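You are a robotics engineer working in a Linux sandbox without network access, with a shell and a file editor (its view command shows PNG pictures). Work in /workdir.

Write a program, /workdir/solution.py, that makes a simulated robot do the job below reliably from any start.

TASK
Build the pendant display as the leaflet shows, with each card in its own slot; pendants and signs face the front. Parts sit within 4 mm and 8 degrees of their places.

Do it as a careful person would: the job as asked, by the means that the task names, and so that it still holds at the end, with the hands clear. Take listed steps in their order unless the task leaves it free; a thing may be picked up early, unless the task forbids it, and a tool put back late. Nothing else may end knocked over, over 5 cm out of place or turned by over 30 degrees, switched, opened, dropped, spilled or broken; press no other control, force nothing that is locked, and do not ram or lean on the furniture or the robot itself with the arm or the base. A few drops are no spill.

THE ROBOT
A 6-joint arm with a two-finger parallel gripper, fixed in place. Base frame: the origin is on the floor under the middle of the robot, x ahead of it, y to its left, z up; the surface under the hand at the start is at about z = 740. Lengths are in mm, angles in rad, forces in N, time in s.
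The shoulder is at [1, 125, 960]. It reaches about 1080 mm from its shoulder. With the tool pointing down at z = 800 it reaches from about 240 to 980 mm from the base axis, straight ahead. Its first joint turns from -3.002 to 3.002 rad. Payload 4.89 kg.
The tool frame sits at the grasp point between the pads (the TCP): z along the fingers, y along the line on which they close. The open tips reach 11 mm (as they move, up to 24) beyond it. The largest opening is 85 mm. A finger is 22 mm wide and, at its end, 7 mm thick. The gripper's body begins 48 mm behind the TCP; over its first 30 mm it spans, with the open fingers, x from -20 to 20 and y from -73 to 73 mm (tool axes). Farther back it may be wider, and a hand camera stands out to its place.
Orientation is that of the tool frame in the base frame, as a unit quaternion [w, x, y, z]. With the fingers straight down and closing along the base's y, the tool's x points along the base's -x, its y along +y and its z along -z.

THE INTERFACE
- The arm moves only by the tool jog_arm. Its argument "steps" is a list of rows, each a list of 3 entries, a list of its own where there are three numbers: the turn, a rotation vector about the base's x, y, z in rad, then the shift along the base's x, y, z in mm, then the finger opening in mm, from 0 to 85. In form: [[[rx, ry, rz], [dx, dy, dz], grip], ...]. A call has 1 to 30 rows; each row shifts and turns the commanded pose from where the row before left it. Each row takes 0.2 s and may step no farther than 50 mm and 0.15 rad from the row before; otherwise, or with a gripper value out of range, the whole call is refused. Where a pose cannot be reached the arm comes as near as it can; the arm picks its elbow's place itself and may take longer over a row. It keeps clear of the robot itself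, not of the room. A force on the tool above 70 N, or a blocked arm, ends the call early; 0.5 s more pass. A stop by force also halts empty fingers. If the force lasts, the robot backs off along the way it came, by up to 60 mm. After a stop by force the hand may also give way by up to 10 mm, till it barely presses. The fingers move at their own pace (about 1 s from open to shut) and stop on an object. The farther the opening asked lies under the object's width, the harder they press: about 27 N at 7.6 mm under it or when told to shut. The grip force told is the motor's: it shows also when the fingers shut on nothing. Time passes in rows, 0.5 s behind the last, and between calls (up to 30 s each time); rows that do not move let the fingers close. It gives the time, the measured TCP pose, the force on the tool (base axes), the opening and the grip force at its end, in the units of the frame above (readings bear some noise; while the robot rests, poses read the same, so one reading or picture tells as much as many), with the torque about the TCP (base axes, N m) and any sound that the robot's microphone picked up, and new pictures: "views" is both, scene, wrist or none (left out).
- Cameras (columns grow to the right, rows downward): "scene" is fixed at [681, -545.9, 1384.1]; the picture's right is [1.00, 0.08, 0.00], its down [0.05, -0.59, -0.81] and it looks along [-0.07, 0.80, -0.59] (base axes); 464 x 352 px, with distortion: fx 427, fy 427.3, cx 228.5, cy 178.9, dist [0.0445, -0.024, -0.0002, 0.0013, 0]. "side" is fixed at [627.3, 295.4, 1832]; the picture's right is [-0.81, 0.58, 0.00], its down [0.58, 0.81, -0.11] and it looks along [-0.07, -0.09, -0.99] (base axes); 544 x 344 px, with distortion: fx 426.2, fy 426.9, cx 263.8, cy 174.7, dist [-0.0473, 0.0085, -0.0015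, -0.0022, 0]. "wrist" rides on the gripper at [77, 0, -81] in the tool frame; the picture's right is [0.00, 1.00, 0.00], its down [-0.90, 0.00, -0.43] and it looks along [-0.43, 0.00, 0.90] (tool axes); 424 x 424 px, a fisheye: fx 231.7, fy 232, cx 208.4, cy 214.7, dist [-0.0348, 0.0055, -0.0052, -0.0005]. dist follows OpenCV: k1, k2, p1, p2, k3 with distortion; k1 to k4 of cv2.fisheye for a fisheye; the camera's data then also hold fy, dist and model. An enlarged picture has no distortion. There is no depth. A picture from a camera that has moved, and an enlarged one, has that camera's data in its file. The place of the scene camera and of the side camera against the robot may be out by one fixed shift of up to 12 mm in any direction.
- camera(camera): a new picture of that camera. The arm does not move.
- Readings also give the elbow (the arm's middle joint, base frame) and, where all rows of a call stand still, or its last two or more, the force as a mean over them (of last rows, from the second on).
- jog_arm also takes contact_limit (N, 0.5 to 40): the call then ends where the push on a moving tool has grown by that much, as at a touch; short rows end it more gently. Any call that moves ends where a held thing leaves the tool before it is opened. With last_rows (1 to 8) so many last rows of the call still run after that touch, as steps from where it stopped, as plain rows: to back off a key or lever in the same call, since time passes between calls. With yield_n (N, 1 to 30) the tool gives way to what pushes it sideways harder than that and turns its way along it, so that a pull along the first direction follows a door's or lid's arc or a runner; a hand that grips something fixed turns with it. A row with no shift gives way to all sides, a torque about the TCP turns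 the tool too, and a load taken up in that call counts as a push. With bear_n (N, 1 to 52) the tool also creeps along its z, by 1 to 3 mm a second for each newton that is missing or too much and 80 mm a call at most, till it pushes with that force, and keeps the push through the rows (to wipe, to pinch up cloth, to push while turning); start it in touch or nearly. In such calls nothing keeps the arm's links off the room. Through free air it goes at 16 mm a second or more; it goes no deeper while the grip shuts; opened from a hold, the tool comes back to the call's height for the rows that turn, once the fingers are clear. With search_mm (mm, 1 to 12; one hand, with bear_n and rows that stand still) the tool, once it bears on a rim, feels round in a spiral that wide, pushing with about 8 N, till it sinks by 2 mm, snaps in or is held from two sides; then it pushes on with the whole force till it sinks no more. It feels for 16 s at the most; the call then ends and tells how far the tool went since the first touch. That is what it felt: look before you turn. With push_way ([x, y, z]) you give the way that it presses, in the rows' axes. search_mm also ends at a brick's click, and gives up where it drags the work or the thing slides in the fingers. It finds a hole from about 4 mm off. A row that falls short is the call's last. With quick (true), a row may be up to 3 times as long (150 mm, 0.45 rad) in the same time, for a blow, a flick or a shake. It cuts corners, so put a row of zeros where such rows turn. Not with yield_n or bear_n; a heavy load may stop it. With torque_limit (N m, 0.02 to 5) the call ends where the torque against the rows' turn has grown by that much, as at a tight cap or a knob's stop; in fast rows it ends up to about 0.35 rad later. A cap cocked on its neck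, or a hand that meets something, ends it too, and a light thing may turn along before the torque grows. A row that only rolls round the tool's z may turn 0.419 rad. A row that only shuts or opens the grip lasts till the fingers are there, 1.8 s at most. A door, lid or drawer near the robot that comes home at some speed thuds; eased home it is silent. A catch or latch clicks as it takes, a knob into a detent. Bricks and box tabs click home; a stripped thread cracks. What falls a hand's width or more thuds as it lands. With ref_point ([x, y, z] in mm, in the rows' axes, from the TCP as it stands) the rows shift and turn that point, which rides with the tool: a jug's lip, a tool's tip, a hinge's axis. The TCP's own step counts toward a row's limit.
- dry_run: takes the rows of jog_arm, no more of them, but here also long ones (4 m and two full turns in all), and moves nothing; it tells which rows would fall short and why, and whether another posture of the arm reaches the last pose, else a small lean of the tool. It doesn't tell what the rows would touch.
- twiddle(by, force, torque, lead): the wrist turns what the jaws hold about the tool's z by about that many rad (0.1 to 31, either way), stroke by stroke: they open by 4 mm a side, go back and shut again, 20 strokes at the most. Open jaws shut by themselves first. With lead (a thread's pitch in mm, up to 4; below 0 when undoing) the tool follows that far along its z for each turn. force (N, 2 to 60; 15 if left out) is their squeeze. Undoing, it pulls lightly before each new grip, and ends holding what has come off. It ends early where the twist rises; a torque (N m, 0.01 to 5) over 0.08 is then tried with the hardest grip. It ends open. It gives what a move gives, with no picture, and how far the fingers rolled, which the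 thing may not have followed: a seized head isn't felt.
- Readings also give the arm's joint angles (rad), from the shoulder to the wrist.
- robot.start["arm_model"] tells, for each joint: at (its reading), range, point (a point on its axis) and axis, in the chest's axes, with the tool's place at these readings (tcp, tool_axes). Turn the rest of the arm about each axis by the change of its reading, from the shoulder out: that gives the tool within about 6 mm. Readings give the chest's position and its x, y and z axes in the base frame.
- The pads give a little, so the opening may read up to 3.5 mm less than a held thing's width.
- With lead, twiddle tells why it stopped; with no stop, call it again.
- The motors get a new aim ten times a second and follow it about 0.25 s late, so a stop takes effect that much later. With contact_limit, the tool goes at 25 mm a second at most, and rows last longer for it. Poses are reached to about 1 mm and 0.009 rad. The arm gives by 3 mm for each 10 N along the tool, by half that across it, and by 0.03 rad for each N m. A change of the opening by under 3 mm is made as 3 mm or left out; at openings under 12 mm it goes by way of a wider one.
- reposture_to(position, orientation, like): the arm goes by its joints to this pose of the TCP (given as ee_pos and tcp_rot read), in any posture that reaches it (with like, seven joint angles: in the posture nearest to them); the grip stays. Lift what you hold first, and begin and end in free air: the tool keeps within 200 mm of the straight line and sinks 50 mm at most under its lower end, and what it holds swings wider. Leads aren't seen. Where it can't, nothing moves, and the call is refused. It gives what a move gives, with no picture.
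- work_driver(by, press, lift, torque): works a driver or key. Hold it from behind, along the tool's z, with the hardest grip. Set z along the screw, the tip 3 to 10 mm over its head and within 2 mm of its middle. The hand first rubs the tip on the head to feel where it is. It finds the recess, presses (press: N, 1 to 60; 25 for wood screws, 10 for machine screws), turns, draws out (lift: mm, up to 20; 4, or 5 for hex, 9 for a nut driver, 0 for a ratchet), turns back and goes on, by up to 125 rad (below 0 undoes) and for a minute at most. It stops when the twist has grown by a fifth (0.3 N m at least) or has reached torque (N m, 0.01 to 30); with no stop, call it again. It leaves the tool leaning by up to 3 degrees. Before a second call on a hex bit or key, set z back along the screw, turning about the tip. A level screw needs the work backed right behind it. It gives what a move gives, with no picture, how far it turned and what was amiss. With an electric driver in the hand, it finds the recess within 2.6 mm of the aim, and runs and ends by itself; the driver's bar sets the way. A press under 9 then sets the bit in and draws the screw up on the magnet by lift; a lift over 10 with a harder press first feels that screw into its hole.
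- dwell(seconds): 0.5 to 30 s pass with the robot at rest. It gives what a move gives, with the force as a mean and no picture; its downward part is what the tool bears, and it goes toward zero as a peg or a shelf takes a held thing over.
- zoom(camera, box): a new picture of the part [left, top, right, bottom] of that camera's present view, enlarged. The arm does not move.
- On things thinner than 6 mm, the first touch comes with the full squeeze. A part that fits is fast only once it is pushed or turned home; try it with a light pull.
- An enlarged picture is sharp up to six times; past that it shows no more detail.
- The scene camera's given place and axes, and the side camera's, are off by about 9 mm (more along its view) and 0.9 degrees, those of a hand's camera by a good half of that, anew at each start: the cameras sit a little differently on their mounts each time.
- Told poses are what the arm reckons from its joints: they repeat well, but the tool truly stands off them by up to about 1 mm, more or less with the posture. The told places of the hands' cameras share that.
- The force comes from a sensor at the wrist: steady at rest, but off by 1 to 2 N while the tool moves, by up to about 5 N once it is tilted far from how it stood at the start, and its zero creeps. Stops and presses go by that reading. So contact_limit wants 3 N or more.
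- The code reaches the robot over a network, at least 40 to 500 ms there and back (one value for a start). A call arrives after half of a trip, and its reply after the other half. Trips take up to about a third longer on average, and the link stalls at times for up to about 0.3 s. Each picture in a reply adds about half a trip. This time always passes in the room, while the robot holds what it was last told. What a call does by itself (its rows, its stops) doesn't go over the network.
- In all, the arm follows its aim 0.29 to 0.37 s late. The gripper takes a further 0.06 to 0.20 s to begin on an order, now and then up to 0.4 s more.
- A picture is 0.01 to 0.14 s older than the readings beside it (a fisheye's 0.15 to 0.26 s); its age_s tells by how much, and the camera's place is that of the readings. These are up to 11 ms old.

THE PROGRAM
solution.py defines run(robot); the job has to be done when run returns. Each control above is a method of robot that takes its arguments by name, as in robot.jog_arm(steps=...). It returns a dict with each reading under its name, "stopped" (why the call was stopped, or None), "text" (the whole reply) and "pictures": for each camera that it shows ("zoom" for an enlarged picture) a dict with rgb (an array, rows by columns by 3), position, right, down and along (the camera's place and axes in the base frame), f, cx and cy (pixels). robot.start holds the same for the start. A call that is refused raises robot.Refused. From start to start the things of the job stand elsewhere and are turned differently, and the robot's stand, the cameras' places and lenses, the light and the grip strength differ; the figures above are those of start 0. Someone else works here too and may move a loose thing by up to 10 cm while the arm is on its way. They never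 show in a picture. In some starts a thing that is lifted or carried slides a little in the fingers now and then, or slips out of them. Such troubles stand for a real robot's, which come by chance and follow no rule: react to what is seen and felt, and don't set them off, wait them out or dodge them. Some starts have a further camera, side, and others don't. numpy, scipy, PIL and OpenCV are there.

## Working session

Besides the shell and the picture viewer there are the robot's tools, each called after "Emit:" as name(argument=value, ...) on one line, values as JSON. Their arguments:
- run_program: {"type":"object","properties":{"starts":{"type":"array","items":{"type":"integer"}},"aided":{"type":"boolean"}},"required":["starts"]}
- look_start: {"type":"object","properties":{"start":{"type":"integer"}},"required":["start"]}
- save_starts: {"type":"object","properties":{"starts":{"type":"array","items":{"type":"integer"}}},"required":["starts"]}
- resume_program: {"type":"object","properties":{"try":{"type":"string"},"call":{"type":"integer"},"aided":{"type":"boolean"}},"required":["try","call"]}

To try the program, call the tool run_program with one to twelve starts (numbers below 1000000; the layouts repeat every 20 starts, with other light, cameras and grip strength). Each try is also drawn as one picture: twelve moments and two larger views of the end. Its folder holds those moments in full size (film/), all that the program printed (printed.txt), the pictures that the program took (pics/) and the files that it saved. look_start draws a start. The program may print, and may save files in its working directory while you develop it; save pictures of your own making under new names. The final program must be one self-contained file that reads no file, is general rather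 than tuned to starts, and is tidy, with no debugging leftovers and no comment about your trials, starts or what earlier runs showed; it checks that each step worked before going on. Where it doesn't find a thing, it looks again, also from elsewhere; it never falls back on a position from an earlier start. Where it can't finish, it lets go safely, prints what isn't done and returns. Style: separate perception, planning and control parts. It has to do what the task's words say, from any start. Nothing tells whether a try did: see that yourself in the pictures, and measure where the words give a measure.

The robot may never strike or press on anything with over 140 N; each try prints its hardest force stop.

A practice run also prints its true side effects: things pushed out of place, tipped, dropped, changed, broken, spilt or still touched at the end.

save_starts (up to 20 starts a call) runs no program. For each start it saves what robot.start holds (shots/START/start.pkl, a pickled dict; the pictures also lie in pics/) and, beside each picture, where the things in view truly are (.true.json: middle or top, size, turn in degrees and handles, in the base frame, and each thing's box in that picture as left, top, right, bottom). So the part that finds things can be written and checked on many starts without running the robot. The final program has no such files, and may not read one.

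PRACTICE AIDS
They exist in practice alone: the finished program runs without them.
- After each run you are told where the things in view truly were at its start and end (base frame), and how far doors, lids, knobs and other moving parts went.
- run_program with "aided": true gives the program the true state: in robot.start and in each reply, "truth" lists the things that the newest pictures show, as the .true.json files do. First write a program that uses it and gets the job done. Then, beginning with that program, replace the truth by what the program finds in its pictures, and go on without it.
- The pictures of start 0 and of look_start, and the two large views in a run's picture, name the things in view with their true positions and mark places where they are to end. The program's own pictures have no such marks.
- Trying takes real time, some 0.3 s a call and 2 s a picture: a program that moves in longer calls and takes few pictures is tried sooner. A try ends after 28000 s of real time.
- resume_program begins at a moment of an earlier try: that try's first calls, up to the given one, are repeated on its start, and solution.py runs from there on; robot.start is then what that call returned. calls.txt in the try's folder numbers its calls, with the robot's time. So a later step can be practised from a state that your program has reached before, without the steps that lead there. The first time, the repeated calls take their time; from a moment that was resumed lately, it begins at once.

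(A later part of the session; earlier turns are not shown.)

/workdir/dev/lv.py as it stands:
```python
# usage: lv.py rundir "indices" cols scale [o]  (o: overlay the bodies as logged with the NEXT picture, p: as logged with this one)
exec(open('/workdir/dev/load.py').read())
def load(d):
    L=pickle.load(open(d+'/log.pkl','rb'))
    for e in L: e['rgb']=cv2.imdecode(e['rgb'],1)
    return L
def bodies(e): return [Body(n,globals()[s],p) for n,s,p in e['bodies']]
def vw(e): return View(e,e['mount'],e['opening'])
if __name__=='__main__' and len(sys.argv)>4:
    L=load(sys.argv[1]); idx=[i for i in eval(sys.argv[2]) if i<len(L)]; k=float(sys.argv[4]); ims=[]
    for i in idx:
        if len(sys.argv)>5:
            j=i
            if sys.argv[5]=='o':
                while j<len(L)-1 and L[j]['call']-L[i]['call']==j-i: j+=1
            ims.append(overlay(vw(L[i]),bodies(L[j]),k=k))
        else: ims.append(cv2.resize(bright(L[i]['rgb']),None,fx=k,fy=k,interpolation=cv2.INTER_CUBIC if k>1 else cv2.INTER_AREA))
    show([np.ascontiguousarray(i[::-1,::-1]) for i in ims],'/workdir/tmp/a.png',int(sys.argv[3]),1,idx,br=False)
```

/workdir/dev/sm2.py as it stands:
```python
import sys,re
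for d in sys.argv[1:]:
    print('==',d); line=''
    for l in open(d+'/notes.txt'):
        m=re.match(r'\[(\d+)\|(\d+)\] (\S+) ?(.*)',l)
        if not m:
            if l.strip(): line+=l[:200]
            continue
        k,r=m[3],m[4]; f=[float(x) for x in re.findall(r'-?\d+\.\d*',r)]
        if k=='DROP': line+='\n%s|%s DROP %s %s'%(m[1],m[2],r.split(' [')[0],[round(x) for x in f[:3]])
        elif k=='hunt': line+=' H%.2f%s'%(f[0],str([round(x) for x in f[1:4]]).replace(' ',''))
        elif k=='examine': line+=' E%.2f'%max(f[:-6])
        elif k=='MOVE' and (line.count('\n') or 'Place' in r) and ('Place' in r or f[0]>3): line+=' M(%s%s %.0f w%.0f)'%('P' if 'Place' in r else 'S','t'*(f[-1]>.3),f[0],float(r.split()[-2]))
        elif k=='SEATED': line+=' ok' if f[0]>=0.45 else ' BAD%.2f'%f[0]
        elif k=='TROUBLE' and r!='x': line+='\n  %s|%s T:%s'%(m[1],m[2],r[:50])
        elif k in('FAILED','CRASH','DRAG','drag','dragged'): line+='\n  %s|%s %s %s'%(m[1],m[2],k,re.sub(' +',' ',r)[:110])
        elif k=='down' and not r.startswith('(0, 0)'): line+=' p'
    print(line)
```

Emit:
run_program(starts=[10,15,3,7], aided=true)

```text
start 10: the program ran to its end; ended at 2828 s after 957 calls; force stops 0; side effects: none; picture: runs/020_start10/film.png
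truly, at the start (base frame, mm): display base middle [596.0, 350.0, 749.0], turned -172.0 degrees; stepped side middle [358.0, 468.0, 810.0], turned -45.0 degrees; stepped side middle [465.0, 576.0, 810.0], turned -45.0 degrees; slotted rail middle [301.0, 632.0, 767.0], turned 45.0 degrees; slotted rail middle [338.0, 595.0, 767.0], turned 45.0 degrees; slotted rail middle [435.0, 433.0, 752.0], turned -135.0 degrees; header sign middle [447.0, 486.0, 773.0], turned -135.0 degrees; brass nameplate middle [717.0, 66.0, 773.0], turned -45.0 degrees; round pendant card middle [823.0, 172.0, 775.0], turned -45.0 degrees; bar pendant card middle [801.0, 48.0, 775.0], turned -45.0 degrees; ring pendant card middle [809.0, 261.0, 775.0], turned -45.0 degrees; diamond pendant card middle [787.0, 136.0, 775.0], turned -45.0 degrees; bar pendant card middle [699.0, 150.0, 775.0], turned -45.0 degrees; ring pendant card middle [911.0, 159.0, 775.0], turned -45.0 degrees; diamond pendant card middle [838.0, 85.0, 775.0], turned -45.0 degrees; round pendant card middle [735.0, 187.0, 775.0], turned -45.0 degrees
truly, at the end (base frame, mm): display base middle [596.0, 350.0, 749.0], turned -172.0 degrees; stepped side middle [727.0, 352.0, 814.0], turned -172.0 degrees; stepped side middle [469.0, 317.0, 814.0], turned -172.0 degrees; slotted rail middle [593.0, 380.0, 781.0], turned 8.0 degrees; slotted rail middle [597.0, 345.0, 803.0], turned 7.0 degrees; slotted rail middle [602.0, 310.0, 825.0], turned -172.0 degrees; header sign middle [447.0, 486.0, 773.0], turned -135.0 degrees; brass nameplate middle [717.0, 66.0, 773.0], turned -45.0 degrees; round pendant card middle [823.0, 172.0, 775.0], turned -45.0 degrees; bar pendant card middle [801.0, 48.0, 775.0], turned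 -45.0 degrees; ring pendant card middle [809.0, 261.0, 775.0], turned -45.0 degrees; diamond pendant card middle [787.0, 136.0, 775.0], turned -45.0 degrees; bar pendant card middle [699.0, 150.0, 775.0], turned -45.0 degrees; ring pendant card middle [911.0, 159.0, 775.0], turned -45.0 degrees; diamond pendant card middle [838.0, 85.0, 775.0], turned -45.0 degrees; round pendant card middle [735.0, 186.0, 775.0], turned -45.0 degrees
 is not where it was.
black diamond card: the black diamond card is not between the fingers.
black diamond card: the black diamond card is not where it was.
black diamond card: the black diamond card is not between the fingers.
black diamond card: the black diamond card is not where it was.
black diamond card: the black diamond card is not between the fingers.
black diamond card: the black diamond card is not where it was.
black diamond card: the black diamond card is not between the fingers.
black diamond card: the black diamond card is not where it was.
black round card: the black diamond card is not where it was.
black round card: the black diamond card is not between the fingers.
black round card: the black diamond card is not where it was.
black round card: the black diamond card is not between the fingers.
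black round card: the black diamond card is not where it was.
black round card: the black diamond card is not where it was.
black round card: the black diamond card is not between the fingers.
black round card: the black diamond card is not between the fingers.
black round card: the black diamond card is not where it was.
black bar card: the black diamond card is not where it was.
black bar card: the black diamond card is not between the fingers.
black bar card: the black diamond card is not where it was.
black bar card: the black diamond card is not between the fingers.
black bar card: the black diamond card is not where it was.
black bar card: the black diamond card is not where it was.
black bar card: the black diamond card is not between the fingers.
black bar card: the black diamond card is not between the fingers.
black bar card: the black diamond card is not where it was.
teal bar card: the black diamond card is not where it was.
teal bar card: the black diamond card is not between the fingers.
teal bar card: the black diamond card is not where it was.
teal bar card: the black diamond card is not between the fingers.
teal bar card: the black diamond card is not between the fingers.
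teal bar card: the black diamond card is not where it was.
teal bar card: the black diamond card is not between the fingers.
teal bar card: the black diamond card is not between the fingers.
teal bar card: the black diamond card is not where it was.
teal ring card: the black diamond card is not where it was.
teal ring card: the black diamond card is not between the fingers.
Not in place: black diamond card, black round card, black bar card, teal bar card, teal ri

start 15: the program ran to its end; ended at 1657 s after 654 calls; force stops 0; side effects: none; picture: runs/020_start15/film.png
truly, at the start (base frame, mm): display base middle [631.0, 169.0, 749.0], turned -42.0 degrees; stepped side middle [396.0, 291.0, 810.0], turned -45.0 degrees; stepped side middle [503.0, 399.0, 810.0], turned -45.0 degrees; slotted rail middle [338.0, 455.0, 767.0], turned 45.0 degrees; slotted rail middle [375.0, 418.0, 767.0], turned 45.0 degrees; slotted rail middle [482.0, 237.0, 752.0], turned 48.0 degrees; header sign middle [485.0, 310.0, 773.0], turned -135.0 degrees; brass nameplate middle [752.0, -110.0, 773.0], turned -45.0 degrees; round pendant card middle [858.0, -4.0, 775.0], turned -45.0 degrees; bar pendant card middle [836.0, -128.0, 775.0], turned -45.0 degrees; ring pendant card middle [845.0, 84.0, 775.0], turned -45.0 degrees; diamond pendant card middle [822.0, -41.0, 775.0], turned -45.0 degrees; bar pendant card middle [734.0, -26.0, 775.0], turned -45.0 degrees; ring pendant card middle [946.0, -18.0, 775.0], turned -45.0 degrees; diamond pendant card middle [873.0, -92.0, 775.0], turned -45.0 degrees; round pendant card middle [771.0, 10.0, 775.0], turned -45.0 degrees
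truly, at the end (base frame, mm): display base middle [631.0, 170.0, 749.0], turned -42.0 degrees; stepped side middle [544.0, 268.0, 814.0], turned -42.0 degrees; stepped side middle [738.0, 94.0, 814.0], turned -42.0 degrees; slotted rail middle [610.0, 147.0, 781.0], turned -42.0 degrees; slotted rail middle [634.0, 174.0, 803.0], turned -42.0 degrees; slotted rail middle [659.0, 199.0, 825.0], turned -42.0 degrees; header sign middle [677.0, 221.0, 879.0], turned -42.0 degrees; brass nameplate middle [585.0, 119.0, 764.0], turned -42.0 degrees; round pendant card middle [540.0, 205.0, 807.0], turned -42.0 degrees; bar pendant card middle [586.0, 165.0, 807.0], turned -42.0 degrees; ring pendant card middle [632.0, 127.0, 807.0], turned -42.0 degrees; diamond pendant card middle [674.0, 85.0, 807.0], turned -42.0 degrees; bar pendant card middle [565.0, 232.0, 829.0], turned -42.0 degrees; ring pendant card middle [610.0, 192.0, 829.0], turned -42.0 degrees; diamond pendant card middle [655.0, 151.0, 829.0], turned -42.0 degrees; round pendant card middle [699.0, 111.0, 829.0], turned -42.0 degrees
top rail: the rail is not where it was.
black ring card: the part slipped out of the fingers.
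The display is built.

start 3: the program ran to its end; ended at 2254 s after 757 calls; force stops 0; side effects: none; picture: runs/020_start3/film.png
truly, at the start (base frame, mm): display base middle [572.0, 125.0, 749.0], turned -50.0 degrees; stepped side middle [322.0, 221.0, 810.0], turned -45.0 degrees; stepped side middle [430.0, 328.0, 810.0], turned -45.0 degrees; slotted rail middle [266.0, 385.0, 767.0], turned 45.0 degrees; slotted rail middle [303.0, 348.0, 767.0], turned 45.0 degrees; slotted rail middle [339.0, 311.0, 767.0], turned 45.0 degrees; header sign middle [412.0, 239.0, 773.0], turned -135.0 degrees; brass nameplate middle [684.0, -174.0, 773.0], turned -48.0 degrees; round pendant card middle [794.0, -73.0, 775.0], turned -48.0 degrees; bar pendant card middle [767.0, -196.0, 775.0], turned -48.0 degrees; ring pendant card middle [785.0, 16.0, 775.0], turned -48.0 degrees; diamond pendant card middle [757.0, -108.0, 775.0], turned -48.0 degrees; bar pendant card middle [670.0, -89.0, 775.0], turned -48.0 degrees; ring pendant card middle [882.0, -91.0, 775.0], turned -48.0 degrees; diamond pendant card middle [805.0, -161.0, 775.0], turned -48.0 degrees; round pendant card middle [708.0, -55.0, 775.0], turned -48.0 degrees
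truly, at the end (base frame, mm): display base middle [572.0, 125.0, 749.0], turned -50.0 degrees; stepped side middle [500.0, 234.0, 814.0], turned -50.0 degrees; stepped side middle [667.0, 35.0, 814.0], turned -50.0 degrees; slotted rail middle [575.0, 128.0, 803.0], turned 130.0 degrees; slotted rail middle [548.0, 105.0, 781.0], turned 130.0 degrees; slotted rail middle [603.0, 151.0, 825.0], turned 130.0 degrees; header sign middle [625.0, 169.0, 879.0], turned -50.0 degrees; brass nameplate middle [520.0, 81.0, 764.0], turned -50.0 degrees; round pendant card middle [487.0, 172.0, 807.0], turned -50.0 degrees; bar pendant card middle [527.0, 127.0, 807.0], turned -50.0 degrees; ring pendant card middle [566.0, 81.0, 807.0], turned -50.0 degrees; diamond pendant card middle [607.0, 38.0, 807.0], turned -50.0 degrees; bar pendant card middle [515.0, 195.0, 829.0], turned -50.0 degrees; ring pendant card middle [554.0, 150.0, 829.0], turned -50.0 degrees; diamond pendant card middle [593.0, 104.0, 829.0], turned -50.0 degrees; round pendant card middle [632.0, 58.0, 829.0], turned -50.0 degrees
teal ring card: the teal ring card is not where it was.
The display is built.

start 7: the program ran to its end; ended at 2198 s after 747 calls; force stops 0; side effects: none; picture: runs/020_start7/film.png
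truly, at the start (base frame, mm): display base middle [566.0, 321.0, 749.0], turned -44.0 degrees; stepped side middle [322.0, 433.0, 810.0], turned -45.0 degrees; stepped side middle [430.0, 540.0, 810.0], turned -45.0 degrees; slotted rail middle [266.0, 597.0, 767.0], turned 45.0 degrees; slotted rail middle [303.0, 560.0, 767.0], turned 45.0 degrees; slotted rail middle [339.0, 523.0, 767.0], turned 45.0 degrees; header sign middle [412.0, 451.0, 773.0], turned -135.0 degrees; brass nameplate middle [684.0, 47.0, 773.0], turned -48.0 degrees; round pendant card middle [796.0, 146.0, 775.0], turned -48.0 degrees; bar pendant card middle [767.0, 24.0, 775.0], turned -48.0 degrees; ring pendant card middle [788.0, 235.0, 775.0], turned -48.0 degrees; diamond pendant card middle [758.0, 112.0, 775.0], turned -48.0 degrees; bar pendant card middle [671.0, 132.0, 775.0], turned -48.0 degrees; ring pendant card middle [883.0, 128.0, 775.0], turned -48.0 degrees; diamond pendant card middle [805.0, 59.0, 775.0], turned -48.0 degrees; round pendant card middle [709.0, 166.0, 775.0], turned -48.0 degrees
truly, at the end (base frame, mm): display base middle [566.0, 320.0, 749.0], turned -44.0 degrees; stepped side middle [483.0, 422.0, 814.0], turned -44.0 degrees; stepped side middle [671.0, 241.0, 814.0], turned -44.0 degrees; slotted rail middle [545.0, 298.0, 781.0], turned -44.0 degrees; slotted rail middle [594.0, 350.0, 825.0], turned -44.0 degrees; slotted rail middle [569.0, 324.0, 803.0], turned -44.0 degrees; header sign middle [614.0, 370.0, 879.0], turned -44.0 degrees; brass nameplate middle [519.0, 271.0, 764.0], turned -44.0 degrees; round pendant card middle [477.0, 359.0, 807.0], turned -44.0 degrees; bar pendant card middle [524.0, 320.0, 807.0], turned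 -44.0 degrees; ring pendant card middle [565.0, 277.0, 807.0], turned -44.0 degrees; diamond pendant card middle [608.0, 233.0, 807.0], turned -44.0 degrees; bar pendant card middle [503.0, 386.0, 829.0], turned -44.0 degrees; ring pendant card middle [545.0, 343.0, 829.0], turned -44.0 degrees; diamond pendant card middle [590.0, 302.0, 829.0], turned -44.0 degrees; round pendant card middle [632.0, 260.0, 829.0], turned -44.0 degrees
black round card: the part slipped out of the fingers.
teal diamond card: the part slipped out of the fingers.
nameplate: the part slipped out of the fingers.
nameplate: the part slipped out of the fingers.
The display is built.
```

```bash
cd /workdir; python3 dev/sm2.py runs/020_start15 runs/020_start3 runs/020_start7 | cut -c1-400; python3 dev/sm2.py runs/020_start10 | head -20 | cut -c1-400; grep -n -A45 "DROP black diamond" runs/020_start10/notes.txt | cut -c1-200
```

```text
== runs/020_start15
 E0.86 ok ok ok ok M(Pt 18 w18) E0.94
  152|59 T:the rail is not where it was E0.39 H1.69[451,325,767] E0.92 ok ok ok
  214|83 T:the part slipped out of the fingers H1.44[895,33,774] E0.91 p ok ok ok p ok
327|117 DROP teal bar card [598, 187, 832] H1.45[642,151,813] E0.79 M(P 2 w44) E0.79 M(S 18 w44) p ok ok ok
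444|150 DROP teal round card [726, 78, 890] H0.63[729,46,767] E0.32 H1.89[739,4,760] E0.86 M(P 20 w44) E0.88 p p p p ok ok ok ok ok ok ok ok ok ok ok ok ok ok ok ok ok ok ok ok ok
== runs/020_start3
 ok ok ok ok ok ok
187|75 DROP black diamond card [619, 93, 901] H1.40[569,-32,752] E0.81 M(S 13 w44) ok ok ok ok
295|109 DROP teal ring card [622, 102, 908] H0.64[641,100,867] E0.41 H0.91[556,151,831] E0.40 E0.22 H1.57[678,63,865] E0.83
  346|133 T:the teal ring card is not where it was E0.81 ok ok
391|146 DROP teal diamond card [652, 37, 877] H1.63[681,0,786] E0.85 p p p p p p ok ok
470|168 DROP white round card [496, 170, 885] H2.82[473,128,762] E0.87 M(P 21 w44) E0.73 ok p p ok
573|199 DROP white ring card [602, 73, 901] H0.77[568,83,811] E0.23 H1.83[660,123,759] E0.91
  598|211 DRAG white ring card -6.958886327745507 [657.606 136.507 785.8 0.671 -2.542 0.18 ] [47.829 27.155 0. ]
  603|211 drag [-1.9 -0.5 1.5] [ 0.836 -1.408 -1.523 0.001 0.003 0.001]
  604|211 dragged [-1.7 -1.7 -0.8] [-46.728 -1.592 -27.945 0.008 0.007 0.005] E0.15 H2.57[675,132,759] E0.85 M(P 13 w62) E0.83 M(S 18 w44) ok p p ok ok ok ok ok ok ok ok ok ok ok ok ok ok ok ok ok
== runs/020_start7
 p p ok ok ok ok ok ok ok
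  200|75 T:the part slipped out of the fingers H1.60[843,93,775] E0.87 ok ok ok ok
305|109 DROP teal diamond card [608, 282, 893] H0.59[592,273,824] E0.28 H1.87[570,203,761] E0.79 M(P 20 w44)
  341|123 T:the part slipped out of the fingers H1.71[562,191,757] E0.83 M(P 5 w44) E0.93 M(P 22 w44) E0.82 ok
447|155 DROP teal round card [683, 201, 888] H1.41[707,167,775] E0.89 ok p p ok ok ok ok ok
  597|204 T:the part slipped out of the fingers H2.28[683,47,773] E0.95
  625|216 T:the part slipped out of the fingers H2.43[522,182,741] E0.76 M(P 19 w32) p E0.50 H2.03[373,425,794] E0.83 M(P 20 w3) E0.87 ok ok ok ok ok ok ok ok ok ok ok ok ok ok ok
== runs/020_start10
 E0.94 ok ok ok ok M(Pt 19 w18) E0.94 ok ok
205|74 DROP black diamond card [643, 298, 917] H1.85[647,292,789] E0.91 M(S 10 w44)
  229|85 T:the black diamond card is not where it was E0.88 ok M(S 10 w44)
  253|92 T:the black diamond card is not between the fingers E0.88 ok M(S 11 w44)
  272|98 T:the black diamond card is not where it was E0.90 ok M(S 11 w44)
  296|105 T:the black diamond card is not between the fingers E0.83 ok M(S 13 w44)
  315|111 T:the black diamond card is not where it was E0.88 ok M(S 13 w44)
  339|118 T:the black diamond card is not between the fingers E0.91 ok M(S 14 w44)
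  358|124 T:the black diamond card is not where it was E0.89 ok M(S 14 w44)
  382|131 T:the black diamond card is not between the fingers E0.85 ok M(S 15 w44)
  401|137 T:the black diamond card is not where it was E0.90 ok M(P 12 w44)
  419|143 T:the black diamond card is not where it was E0.87 M(P 12 w44)
  439|149 T:the black diamond card is not between the fingers E0.86 M(P 13 w44)
  456|154 T:the black diamond card is not where it was E0.90 M(P 14 w44)
  476|160 T:the black diamond card is not between the fingers E0.89 M(P 17 w44)
  493|165 T:the black diamond card is not where it was E0.90 M(P 18 w44)
  509|170 T:the black diamond card is not where it was E0.89 M(P 19 w44)
  529|176 T:the black diamond card is not between the fingers E0.92 M(P 20 w44)
  550|182 T:the black diamond card is not between the fingers E0.92 M(P 23 w44)
154:[205|74] DROP black diamond card [(642.811), (298.323), (916.578), (-0.001), (0.007), (-2.84)] 25 29
155-[205|74] TROUBLE x
156-[219|82] base 0.84 [ 0.393  0.77  -0.468 -0.     0.    -0.001]
157-[219|82] tray 0.86 [ 1.317  2.016 -0.062  0.    -0.     0.006]
158-[219|82] rack 0.89 [-0.261 -0.571 -0.5    0.    -0.     0.008]
159-[219|82] hunt [((1.85), [647.0, 292.0, 789.0]), ((1.81), [647.0, 292.0, 789.0]), ((1.8), [647.0, 292.0, 789.0])]
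160-[225|84] base 0.76 [-0.928 -0.205  0.003  0.     0.     0.   ]
161-[225|84] examine black diamond card [(0.91)] [1.093 0.036 0.036 0.003 0.001 0.004]
162-[225|84] orient -0.259 0.01 [ 0.  -0.2 -1. ]
163-[225|84] orient 0.0 -0.03 [-0.   0.2 -1. ]
164-[225|84] orient -0.235 -0.01 [-0.  -0.2  1. ]
165-[225|84] orient 0.0 0.03 [0.  0.2 1. ]
166-[225|84] MOVE black diamond card black diamond card 9.5 Seat [-30.  41.  80.   0.   0.   0.] [ 0.    20.267 52.95   1.927 -1.927  0.516] 44 0.0
167-[229|85] base 0.85 [ 0.693  0.509  0.673  0.    -0.     0.   ]
168-[229|85] TROUBLE the black diamond card is not where it was
169-[235|87] base 0.81 [ 0.072 -0.445 -0.712 -0.    -0.     0.001]
170-[235|87] rack 0.87 [ 0.33  -0.116 -0.302  0.    -0.    -0.003]
171-[241|89] base 0.79 [-0.703 -0.042  0.141  0.     0.    -0.001]
172-[241|89] examine black diamond card [(0.88)] [-0.104  0.263 -0.639  0.152  0.001  0.011]
173-[241|89] orient -0.347 0.01 [-0.  -0.2 -1. ]
174-[241|89] orient 0.0 -0.03 [ 0.   0.2 -1. ]
175-[241|89] orient -0.453 -0.01 [ 0.  -0.2  1. ]
176-[241|89] orient 0.0 0.03 [-0.   0.2  1. ]
177-[244|90] base 0.88 [ 0.675 -0.549  0.52   0.     0.    -0.001]
178-[244|90] rival 0.92
179-[244|90] SEATED top rail 0.92 [-0.51   0.079 -0.128  0.     0.002  0.002]
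180-[244|90] MOVE black diamond card black diamond card 10.1 Seat [-30.  41.  80.   0.   0.   0.] [-0.    20.267 52.95   1.927  1.927 -0.516] 44 0.0
181-[248|91] base 0.73 [ 0.217  1.103 -0.048 -0.    -0.     0.002]
182-[248|91] pick black diamond card [-0.301 -1.976 -0.035  0.047 -0.002 -0.002]
183-[250|92] base 0.76 [ 0.651  0.227  0.092 -0.    -0.     0.001]
184-[250|92] pick black diamond card [ 0.045  4.13  -0.417  0.097  0.001 -0.005]
185-[253|92] grip 0.0 [-1.4  0.2  0.1]
186-[253|92] TROUBLE the black diamond card is not between the fingers
187-[260|94] base 0.81 [-0.801 -0.556 -0.635 -0.    -0.    -0.001]
188-[266|96] base 0.79 [-0.546 -0.099 -0.303  0.     0.    -0.001]
189-[266|96] examine black diamond card [(0.88)] [ 1.296 -1.302 -1.418  0.02   0.007  0.05 ]
190-[266|96] orient -0.452 0.01 [ 0.  -0.2 -1. ]
191-[266|96] orient 0.0 -0.03 [-0.   0.2 -1. ]
192-[266|96] orient -0.314 -0.01 [-0.  -0.2  1. ]
193-[266|96] orient 0.0 0.03 [0.  0.2 1. ]
194-[269|97] base 0.88 [ 0.482 -0.754  1.105  0.     0.    -0.002]
195-[269|97] rival 0.92
196-[269|97] SEATED top rail 0.92 [-0.541  0.068 -0.105  0.     0.003  0.003]
197-[269|97] MOVE black diamond card black diamond card 10.9 Seat [-30.  41.  80.   0.   0.   0.] [ 0.    20.267 66.95   1.927 -1.927  0.516] 44 0.0
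198-[272|98] base 0.89 [-0.163  1.173 -0.266  0.    -0.     0.002]
199-[272|98] TROUBLE the black diamond card is not where it was
```

View /workdir/runs/020_start10/film.png

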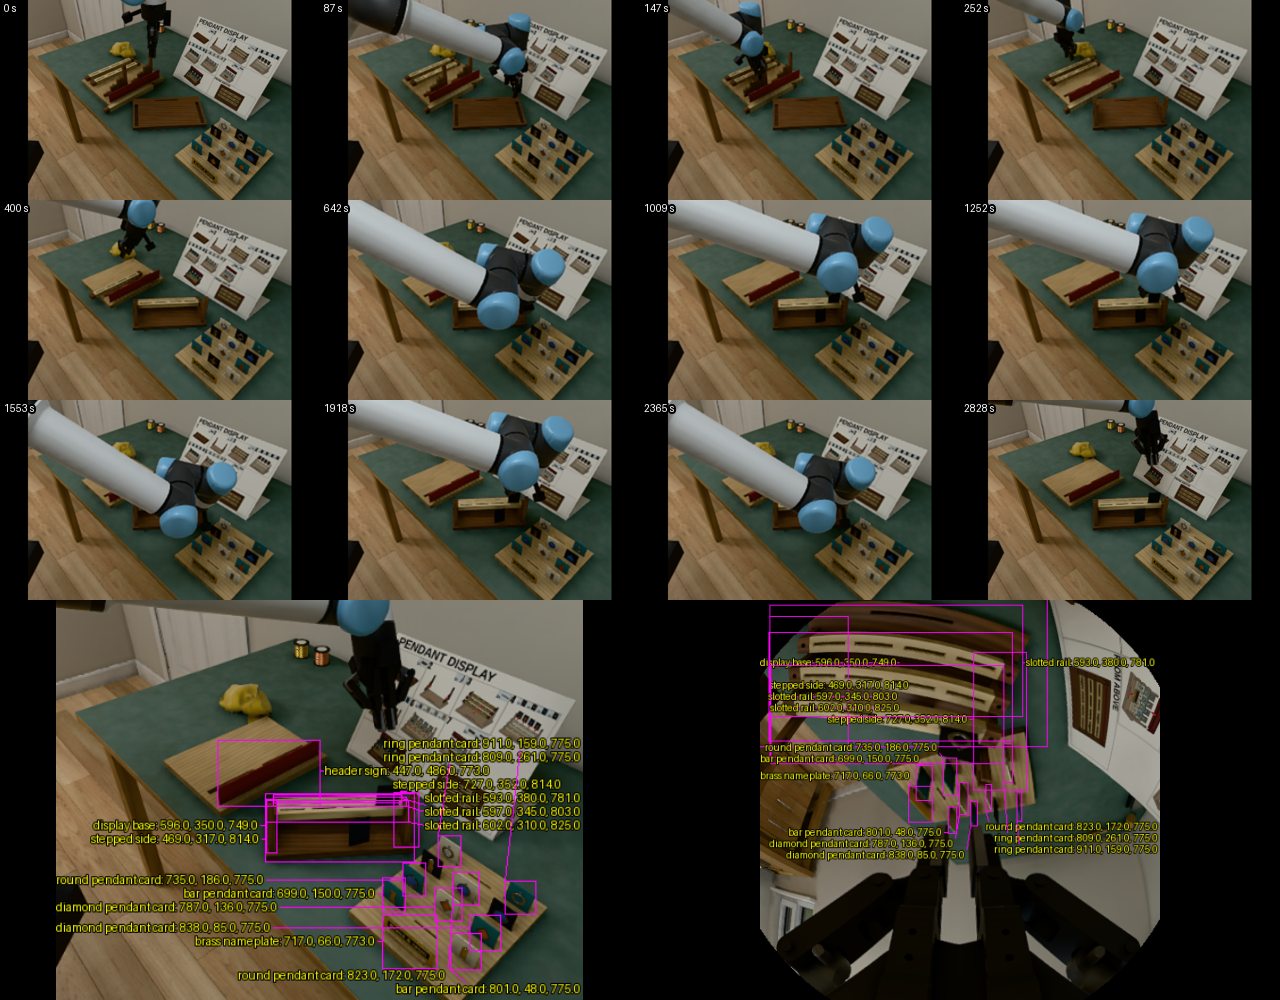

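```bash
cd /workdir; python3 dev/lv.py runs/020_start10 "[83,84,85,88,89,91,92,98]" 4 0.9 o; sed -n 1,330p src/35_finding.py
```

```text
# ======================================================================
# Perception: finding things on the table, and telling the cards apart
# ======================================================================

# Colours against the table's: log of red over green, log of blue over green, log of brightness.
MATERIALS = {"table": (0.03, 0.0, 0.05), "dark": (0.77, -0.8, -0.35), "pale": (0.51, -0.32, 0.25),
             "cream": (0.41, -0.18, 0.62), "red": (1.25, -0.45, -0.8), "paper": (0.29, 0.15, 0.85),
             "yellow": (0.5, -1.5, 0.4)}


def tints(colours, reference):
    red, green, blue = np.moveaxis(np.log((colours + 2) / reference), -1, 0)
    return np.stack([red - green, blue - green, green], -1)


def materials(colours, reference):
    """How likely each of the materials is for these colours."""
    misses = (tints(colours, reference)[..., None, :] - np.float32(list(MATERIALS.values()))) / (0.13, 0.35, 0.33)
    likely = np.exp(-0.5 * (misses ** 2).sum(-1))
    return likely / (likely.sum(-1, keepdims=True) + 0.003)


def border(x, y, z):
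    """Points round a level rectangle."""
    return np.r_[spots(np.linspace(-0.9, 0.9, 7) * x, (-y, y), z), spots((-x, x), np.linspace(-0.9, 0.9, 7) * y, z)]


def outline(x, y, z, ends=7):
    """The clues that a level rectangle gives: edges along x, and edges along y."""
    return [("along", spots(np.linspace(-0.9, 0.9, 9) * x, (-y, y), z)),
            ("across", spots((-x, x), np.linspace(-0.8, 0.8, ends) * y, z))]


def board_clues(shape, material):
    x, y, z = shape.high
    return outline(x, y, z) + [(material, border(x - 8, y - 8, z)), ("table", border(x + 22, y + 22, z))]


def rail_clues(half, height):
    return outline(140, half, height, 2)[:1] + outline(120, half, height, 2)[1:] + [
        ("cream", spots(np.linspace(-112, 112, 9), (4.5 - half, half - 4.5), height)),
        ("dark", spots((-135, -125), (4 - half, half - 4), height)),
        ("dark", spots((125, 135), (4 - half, half - 4), height))]


def sheet_spots(xs, heights):
    return apply(LEAFLET_LEAN, face_spots(xs, heights, 0))


BOARD_CLUES = {"base": board_clues(BASE, "dark"), "tray": board_clues(TRAY, "pale cream"),
               "rack": board_clues(RACK, "pale cream")}
LEAFLET_CLUES = [("along", sheet_spots(np.linspace(-200, 200, 15), 0)),
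                 ("paper", sheet_spots(np.linspace(-200, 200, 9), 10)),
                 ("paper", sheet_spots((-203, 203), (10, 50, 100))),
                 ("table", spots(np.linspace(-200, 200, 9), -12, 0))]


class TopView:
    """Pictures laid flat on level planes, where things are looked for by their clues: edges and materials."""

    CELL, MARGIN = 3.0, 80

    def __init__(self, views, centre, reach):
        self.views, self.count = views, 2 * round(reach / self.CELL)
        ticks = (np.arange(self.count + 2 * self.MARGIN) - self.count // 2 - self.MARGIN) * self.CELL
        self.grid = np.stack(np.meshgrid(ticks, ticks), -1) + centre[:2]
        self.places = self.grid[self.MARGIN:-self.MARGIN, self.MARGIN:-self.MARGIN]
        self.layers = {}

    def layer(self, height):
        """Edges and materials at that height, taken mostly from the pictures that look down most steeply."""
        height = round(height)
        if height not in self.layers:
            points = np.dstack([self.grid, np.full(self.grid.shape[:2], height)])
            total, weights = 0, 1e-3
            for view in self.views:
                pixels = view.project(points)
                colours = view.sample(pixels)
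                weight = (view.shows(pixels) * unit(view.camera[:3, 3] - points)[..., 2] ** 8)[..., None]
                clues = np.dstack([edge_field(colours, view.floor), materials(colours, view.table_colour)])
                total, weights = total + weight * clues, weights + weight
            maps = cv2.GaussianBlur(np.float32(total / weights), (0, 0), 0.7)
            self.layers[height] = dict(zip(["straight", "slanting", *MATERIALS], cv2.split(maps)))
        return self.layers[height]

    def evidence(self, clue, height, direction):
        layer = self.layer(height)
        if clue in ("along", "across"):
            angle = 2 * direction + (np.pi if clue == "along" else 0)
            return cv2.addWeighted(layer["straight"], np.cos(angle), layer["slanting"], np.sin(angle), 0)
        return sum(layer[name] for name in clue.split())

    def find(self, clues, floor, directions, wanted=1):
        """The likeliest poses, with their scores, for a thing that stands at the height floor."""
        best, turned = np.zeros((2, self.count, self.count), np.float32)
        for direction in directions:
            score = np.ones_like(best)
            for clue, points in clues:
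                total = np.zeros_like(best)
                cells = np.rint(apply(spin(z=direction), points)[:, :2] / self.CELL).astype(int) + self.MARGIN
                for height in np.unique(points[:, 2]):
                    image = self.evidence(clue, floor + height, direction)
                    for column, row in cells[points[:, 2] == height]:
                        total += image[row:row + self.count, column:column + self.count]
                score *= np.maximum(total / len(points), 0) + 0.05
            turned[score > best] = direction
            best = np.maximum(best, score)
        found = []
        for _ in range(wanted):
            at = np.unravel_index(best.argmax(), best.shape)
            found.append((best[at] ** (1 / len(clues)), level((*self.places[at], floor), turned[at])))
            best[np.linalg.norm(self.places - self.places[at], axis=2) < 20] = 0
        return found


HALF_TURN = np.arange(0, 180, 2) * DEG
FULL_TURN = np.arange(0, 360, 3) * DEG


def resting(body, shove, sink, lean, turn):
    """Six numbers in the body's own axes: this much along the table and up, this much tilt and turn."""
    upness = np.abs(body.pose[2, :3]) > 0.7
    return np.r_[np.where(upness, sink, shove), np.where(upness, turn, lean)]


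# How far a part may have moved in a regular grip, in the tool's axes.
SLACK = {CARD: (0.05, 0.3, 0.05, 0.002, 0.001, 0.003), NAMEPLATE: (0.3, 0.3, 0.1, 0.002, 0.002, 0.003),
         SIDE: (0.5, 0.3, 0.3, 0.002, 0.003, 0.003), RAIL: (2, 0.4, 1, 0.004, 0.02, 0.004),
         HEADER: (2, 0.4, 1, 0.004, 0.02, 0.004)}


def freedom_of(body):
    """How far a thing at rest may be off, once it is roughly found; flat things may lean in their slots."""
    freedom = resting(body, 2.0, 0.3, 0.002, 0.02)
    if body.shape in PLATES and body.pose[2, 2] > 0.9:
        freedom[3] = 0.05
    return freedom


def locate(views, body, scene, reach=0.0):
    """Fits a thing at rest that is within reach of where it is thought to be, and gives its support."""
    if reach:
        turn = min(0.12, 1.2 * reach / body.shape.high[0])
        search(views, body, scene, resting(body, reach, 0, 0, turn), max(1.0, reach / 7))
    refine(views, {body: freedom_of(body)}, scene)
    return support(views, body, scene)


def fit_seated(views, part, scene):
    """Fits a part that should be in its seat, but may sit high or, if it is a plate, lean. Gives its support."""
    def fit(height, spans, freedom):
        frame, foot = part.pose @ shift(z=height), shift(z=SOCKET / 2)
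        group = joined([part.at(frame)], frame @ foot)
        search(views, group, others, np.array(spans), 0.8)
        refine(views, {group: freedom}, others)
        return support(views, group, others), group.pose @ inverse(foot)

    others = [body for body in scene if body is not part]
    if part.shape in PLATES:
        fits = [fit(height, (2, 0, spread, 0.12, 0, 0), (0.6, 0.3, 0.3, 0.06, 0.004, 0.004))
                for height, spread in ((0, 0), (11, 4))]
    else:
        fits = [fit(height, (0, 0, spread, 0, tilt, 0), (0.5, 0.3, 1.0, 0.005, 0.008, 0.004))
                for height, spread, tilt in ((0, 0, 0), (7, 5, 0.06))]
    note("rival", round(fits[1][0], 2))  # dev
    found, part.pose = fits[int(fits[1][0] > fits[0][0] + 0.1)]
    return found


def figure_shown(views, figure, scene):
    """How clearly the outline of a figure on a part shows."""
    count = sum(len(Trace(view, figure, scene).points) for view in views)
    return (support(views, figure, scene) - 0.4) * min(count / 20, 1)


def pattern(views, part, scene):
    """How clearly a part's slots, pendant or lettering show where they should: below zero if not, zero if hidden."""
    normal, others = part.pose[:3, 2] if part.shape is RAIL else -part.pose[:3, 1], [b for b in scene if b is not part]
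    views, total = [view for view in views if unit(view.camera[:3, 3] - part.middle) @ normal > 0.25], 0.0
    if part.shape is RAIL:
        return figure_shown(views, Body("slots", SLOTS, part.pose), others)
    if part.shape is CARD:
        for figure in (Body("pendant", shape, part.pose) for shape in (PENDANTS[part.name.split()[1]], BAIL)):
            refine(views, {figure: (0.3, 0.4, 0.3, 0.002, 0.002, 0.002)}, others, blurs=(0.8, 0.5))
            total += figure_shown(views, figure, others)
        return total
    points = apply(part.pose, part.shape.marks)
    for view in views:
        pixels = view.project(points)
        seen = view.shows(pixels) & ~view.hidden(points + 2 * normal, others)
        if seen.mean() > 0.3:
            steps = np.diff(np.log(view.sample(pixels[None, seen])[0] + view.floor), axis=0)
            total += seen.mean() * (np.minimum(np.abs(steps).max(1), 0.5).mean() - 0.07)
    return total


def orient(views, part, scene, likely):
    """Of the ways round that look alike in outline, takes the one that the pattern shows, else the likely one.

    Tells whether the pictures allow for that one.
    """
    def score(frame):
        guess = part.at(frame)
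        refine(views, {guess: (0.5, 1.5, 1.5, 0.03, 0.005, 0.005)}, others, blurs=(1.5, 1.0, 0.5))
        agreement = 0.02 * frame[:3, 0] @ likely[:3, 0] + 0.01 * frame[:3, 2] @ likely[:3, 2]
        note("orient", round(pattern(views, guess, others), 3), round(agreement, 3), frame[2, :3].round(1))  # dev
        return pattern(views, guess, others) + agreement

    if part.shape is SIDE:
        return True
    others = [body for body in scene if body is not part]
    best, part.pose = max(((score(frame), frame) for frame in map(part.turned, FLIPS)), key=lambda pair: pair[0])
    return best > -0.2


def calibrate(views, base):
    """Finds how the camera sits on the hand, from pictures of the base from several sides. Gives that mount."""
    corners, seen = BASE.corners[1::2], []
    for view in views:
        fits = []
        for turn in (0, np.pi):
            guess = base.at(base.pose @ spin(z=turn))
            search([view], guess, (), np.array([28, 28, 16, 0, 0, 0.05]), 4.0)
            search([view], guess, (), np.array([4, 4, 8, 0.025, 0.015, 0.015]), 2.0)
            refine([view], {guess: (5, 5, 5, 0.02, 0.02, 0.02)}, blurs=(2.5, 2, 1.5, 1, 0.7, 0.5))
            fits.append((support([view], guess, ()), guess.pose))
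        seen.append(fits)
    side = np.argmax([sum(fits[i][0] for fits in seen) for i in (0, 1)])
    seen = [fits[side][1] for fits in seen]

    def misses(x):
        mount, points = pose(x[:3], x[3:6]), apply(level(x[6:9], x[9]), corners)
        errors = [v.lens(apply(inverse(v.told @ mount), points)) - v.project(apply(frame, corners))
                  for v, frame in zip(views, seen)]
        return np.r_[np.ravel(errors), x[:3] / 8, x[3:6] / 0.015]

    x = least_squares(misses, np.r_[np.zeros(6), seen[0][:3, 3], heading(seen[0])], loss="soft_l1").x
    base.pose = level(x[6:9], x[9])
    return adjust_mount(views, pose(x[:3], x[3:6]), base, ())


def adjust_mount(views, mount, base, scene):
    """Improves a roughly known mount on the edges of the base, and gives it."""
    for view in views:
        view.mount = mount
    moved = refine(views, {base: (2, 2, 2, 1e-4, 1e-4, 0.01)}, scene, (2.5, 2, 1.5, 1, 0.7, 0.5, 0.35, 0.3),
                   mount_freedom=(3, 3, 3, 0.008, 0.008, 0.008))
    mount = mount @ pose(moved[1, :3], moved[1, 3:])
    for view in views:
        view.mount = mount
    return mount


def find_rails(views, top, scene, table, wanted):
    """The rails that stand or lie on the table or on one of the boards."""
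    fits = []
    for floor in (table, table + BOARD):
        for half, height, roll in ((12, 18, np.eye(4)), (9, 24, shift(0, 9, 12) @ spin(x=np.pi / 2))):
            for _, frame in top.find(rail_clues(half, height), floor, HALF_TURN, wanted + 2):
                rail = Body("rail", RAIL, frame @ roll)
                below = rays_hit(rail.middle, rail.middle - [[0, 0, 20]], boxes_of(scene), skin=-4)[0]
                if (below or floor == table) and clearance(rail.boxes, boxes_of(scene)) > -8:
                    fits.append((locate(views, rail, scene, 6), rail))
    rails = []
    for fit, rail in sorted(fits, key=lambda pair: -pair[0]):
        note("rail?", round(fit, 2), rail.middle.round(), rail.pose[2, 2].round(1))  # dev
        if fit > 0.5 and len(rails) < wanted and clearance(rail.boxes, boxes_of(scene + rails)) > -3:
            rails.append(rail)
    return rails


CARD_TINTS = {"black": (0.42, 0.05, -2.1), "teal": (-1.5, 0.1, -0.3), "white": (0.35, -0.04, 0.45)}
BLUE, ORANGE, BRASS = (-0.3, 0.8, -0.8), (0.9, -1.8, -0.4), (0.67, -2.4, -0.1)


def colour_at(view, body, points):
    return np.median(view.sample(view.project(apply(body.pose, points))[None])[0], 0)


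def card_misfits(view, card, reference):
    """How badly a card's face fits each name, by the card's colour and by its pendant's middle and flanks."""
    def misfit(seen, wanted):
        return np.linalg.norm((seen - wanted) * (1, 0.5, 0.6))

    ground, middle, flanks = (tints(colour_at(view, card, points), reference) for points in (
        face_spots((-16, -13, 13, 16), (48, 53), -1), face_spots((-1, 1), (29, 31, 33), -3), face_spots((-7, 7), 31, -3)))
    pendants = {"ring": (ground, flanks), "round": (BLUE, BLUE), "diamond": (ORANGE, ORANGE), "bar": (BRASS, ground)}
    return {f"{colour} {pendant} card": misfit(ground, tint) + misfit(middle, centre) + 0.5 * misfit(flanks, sides)
            for colour, tint in CARD_TINTS.items() for pendant, (centre, sides) in pendants.items()}


def name_cards(views, cards, table_colour):
    """Gives each card its name, using every name once. Tells how many were not each card's first choice."""
    costs = 0
    for view in views:
        table = [card_misfits(view, card, table_colour * view.table_colour[1] / table_colour[1]) for card in cards]
        costs = costs + np.array([list(row.values()) for row in table])
    choices = linear_sum_assignment(costs)[1]
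    for card, choice in zip(cards, choices):
        card.name = list(table[0])[choice]
    note("names", (choices != costs.argmin(1)).sum(), np.diff(np.sort(costs, 1)[:, :2]).min())  # dev
    return int((choices != costs.argmin(1)).sum())
```

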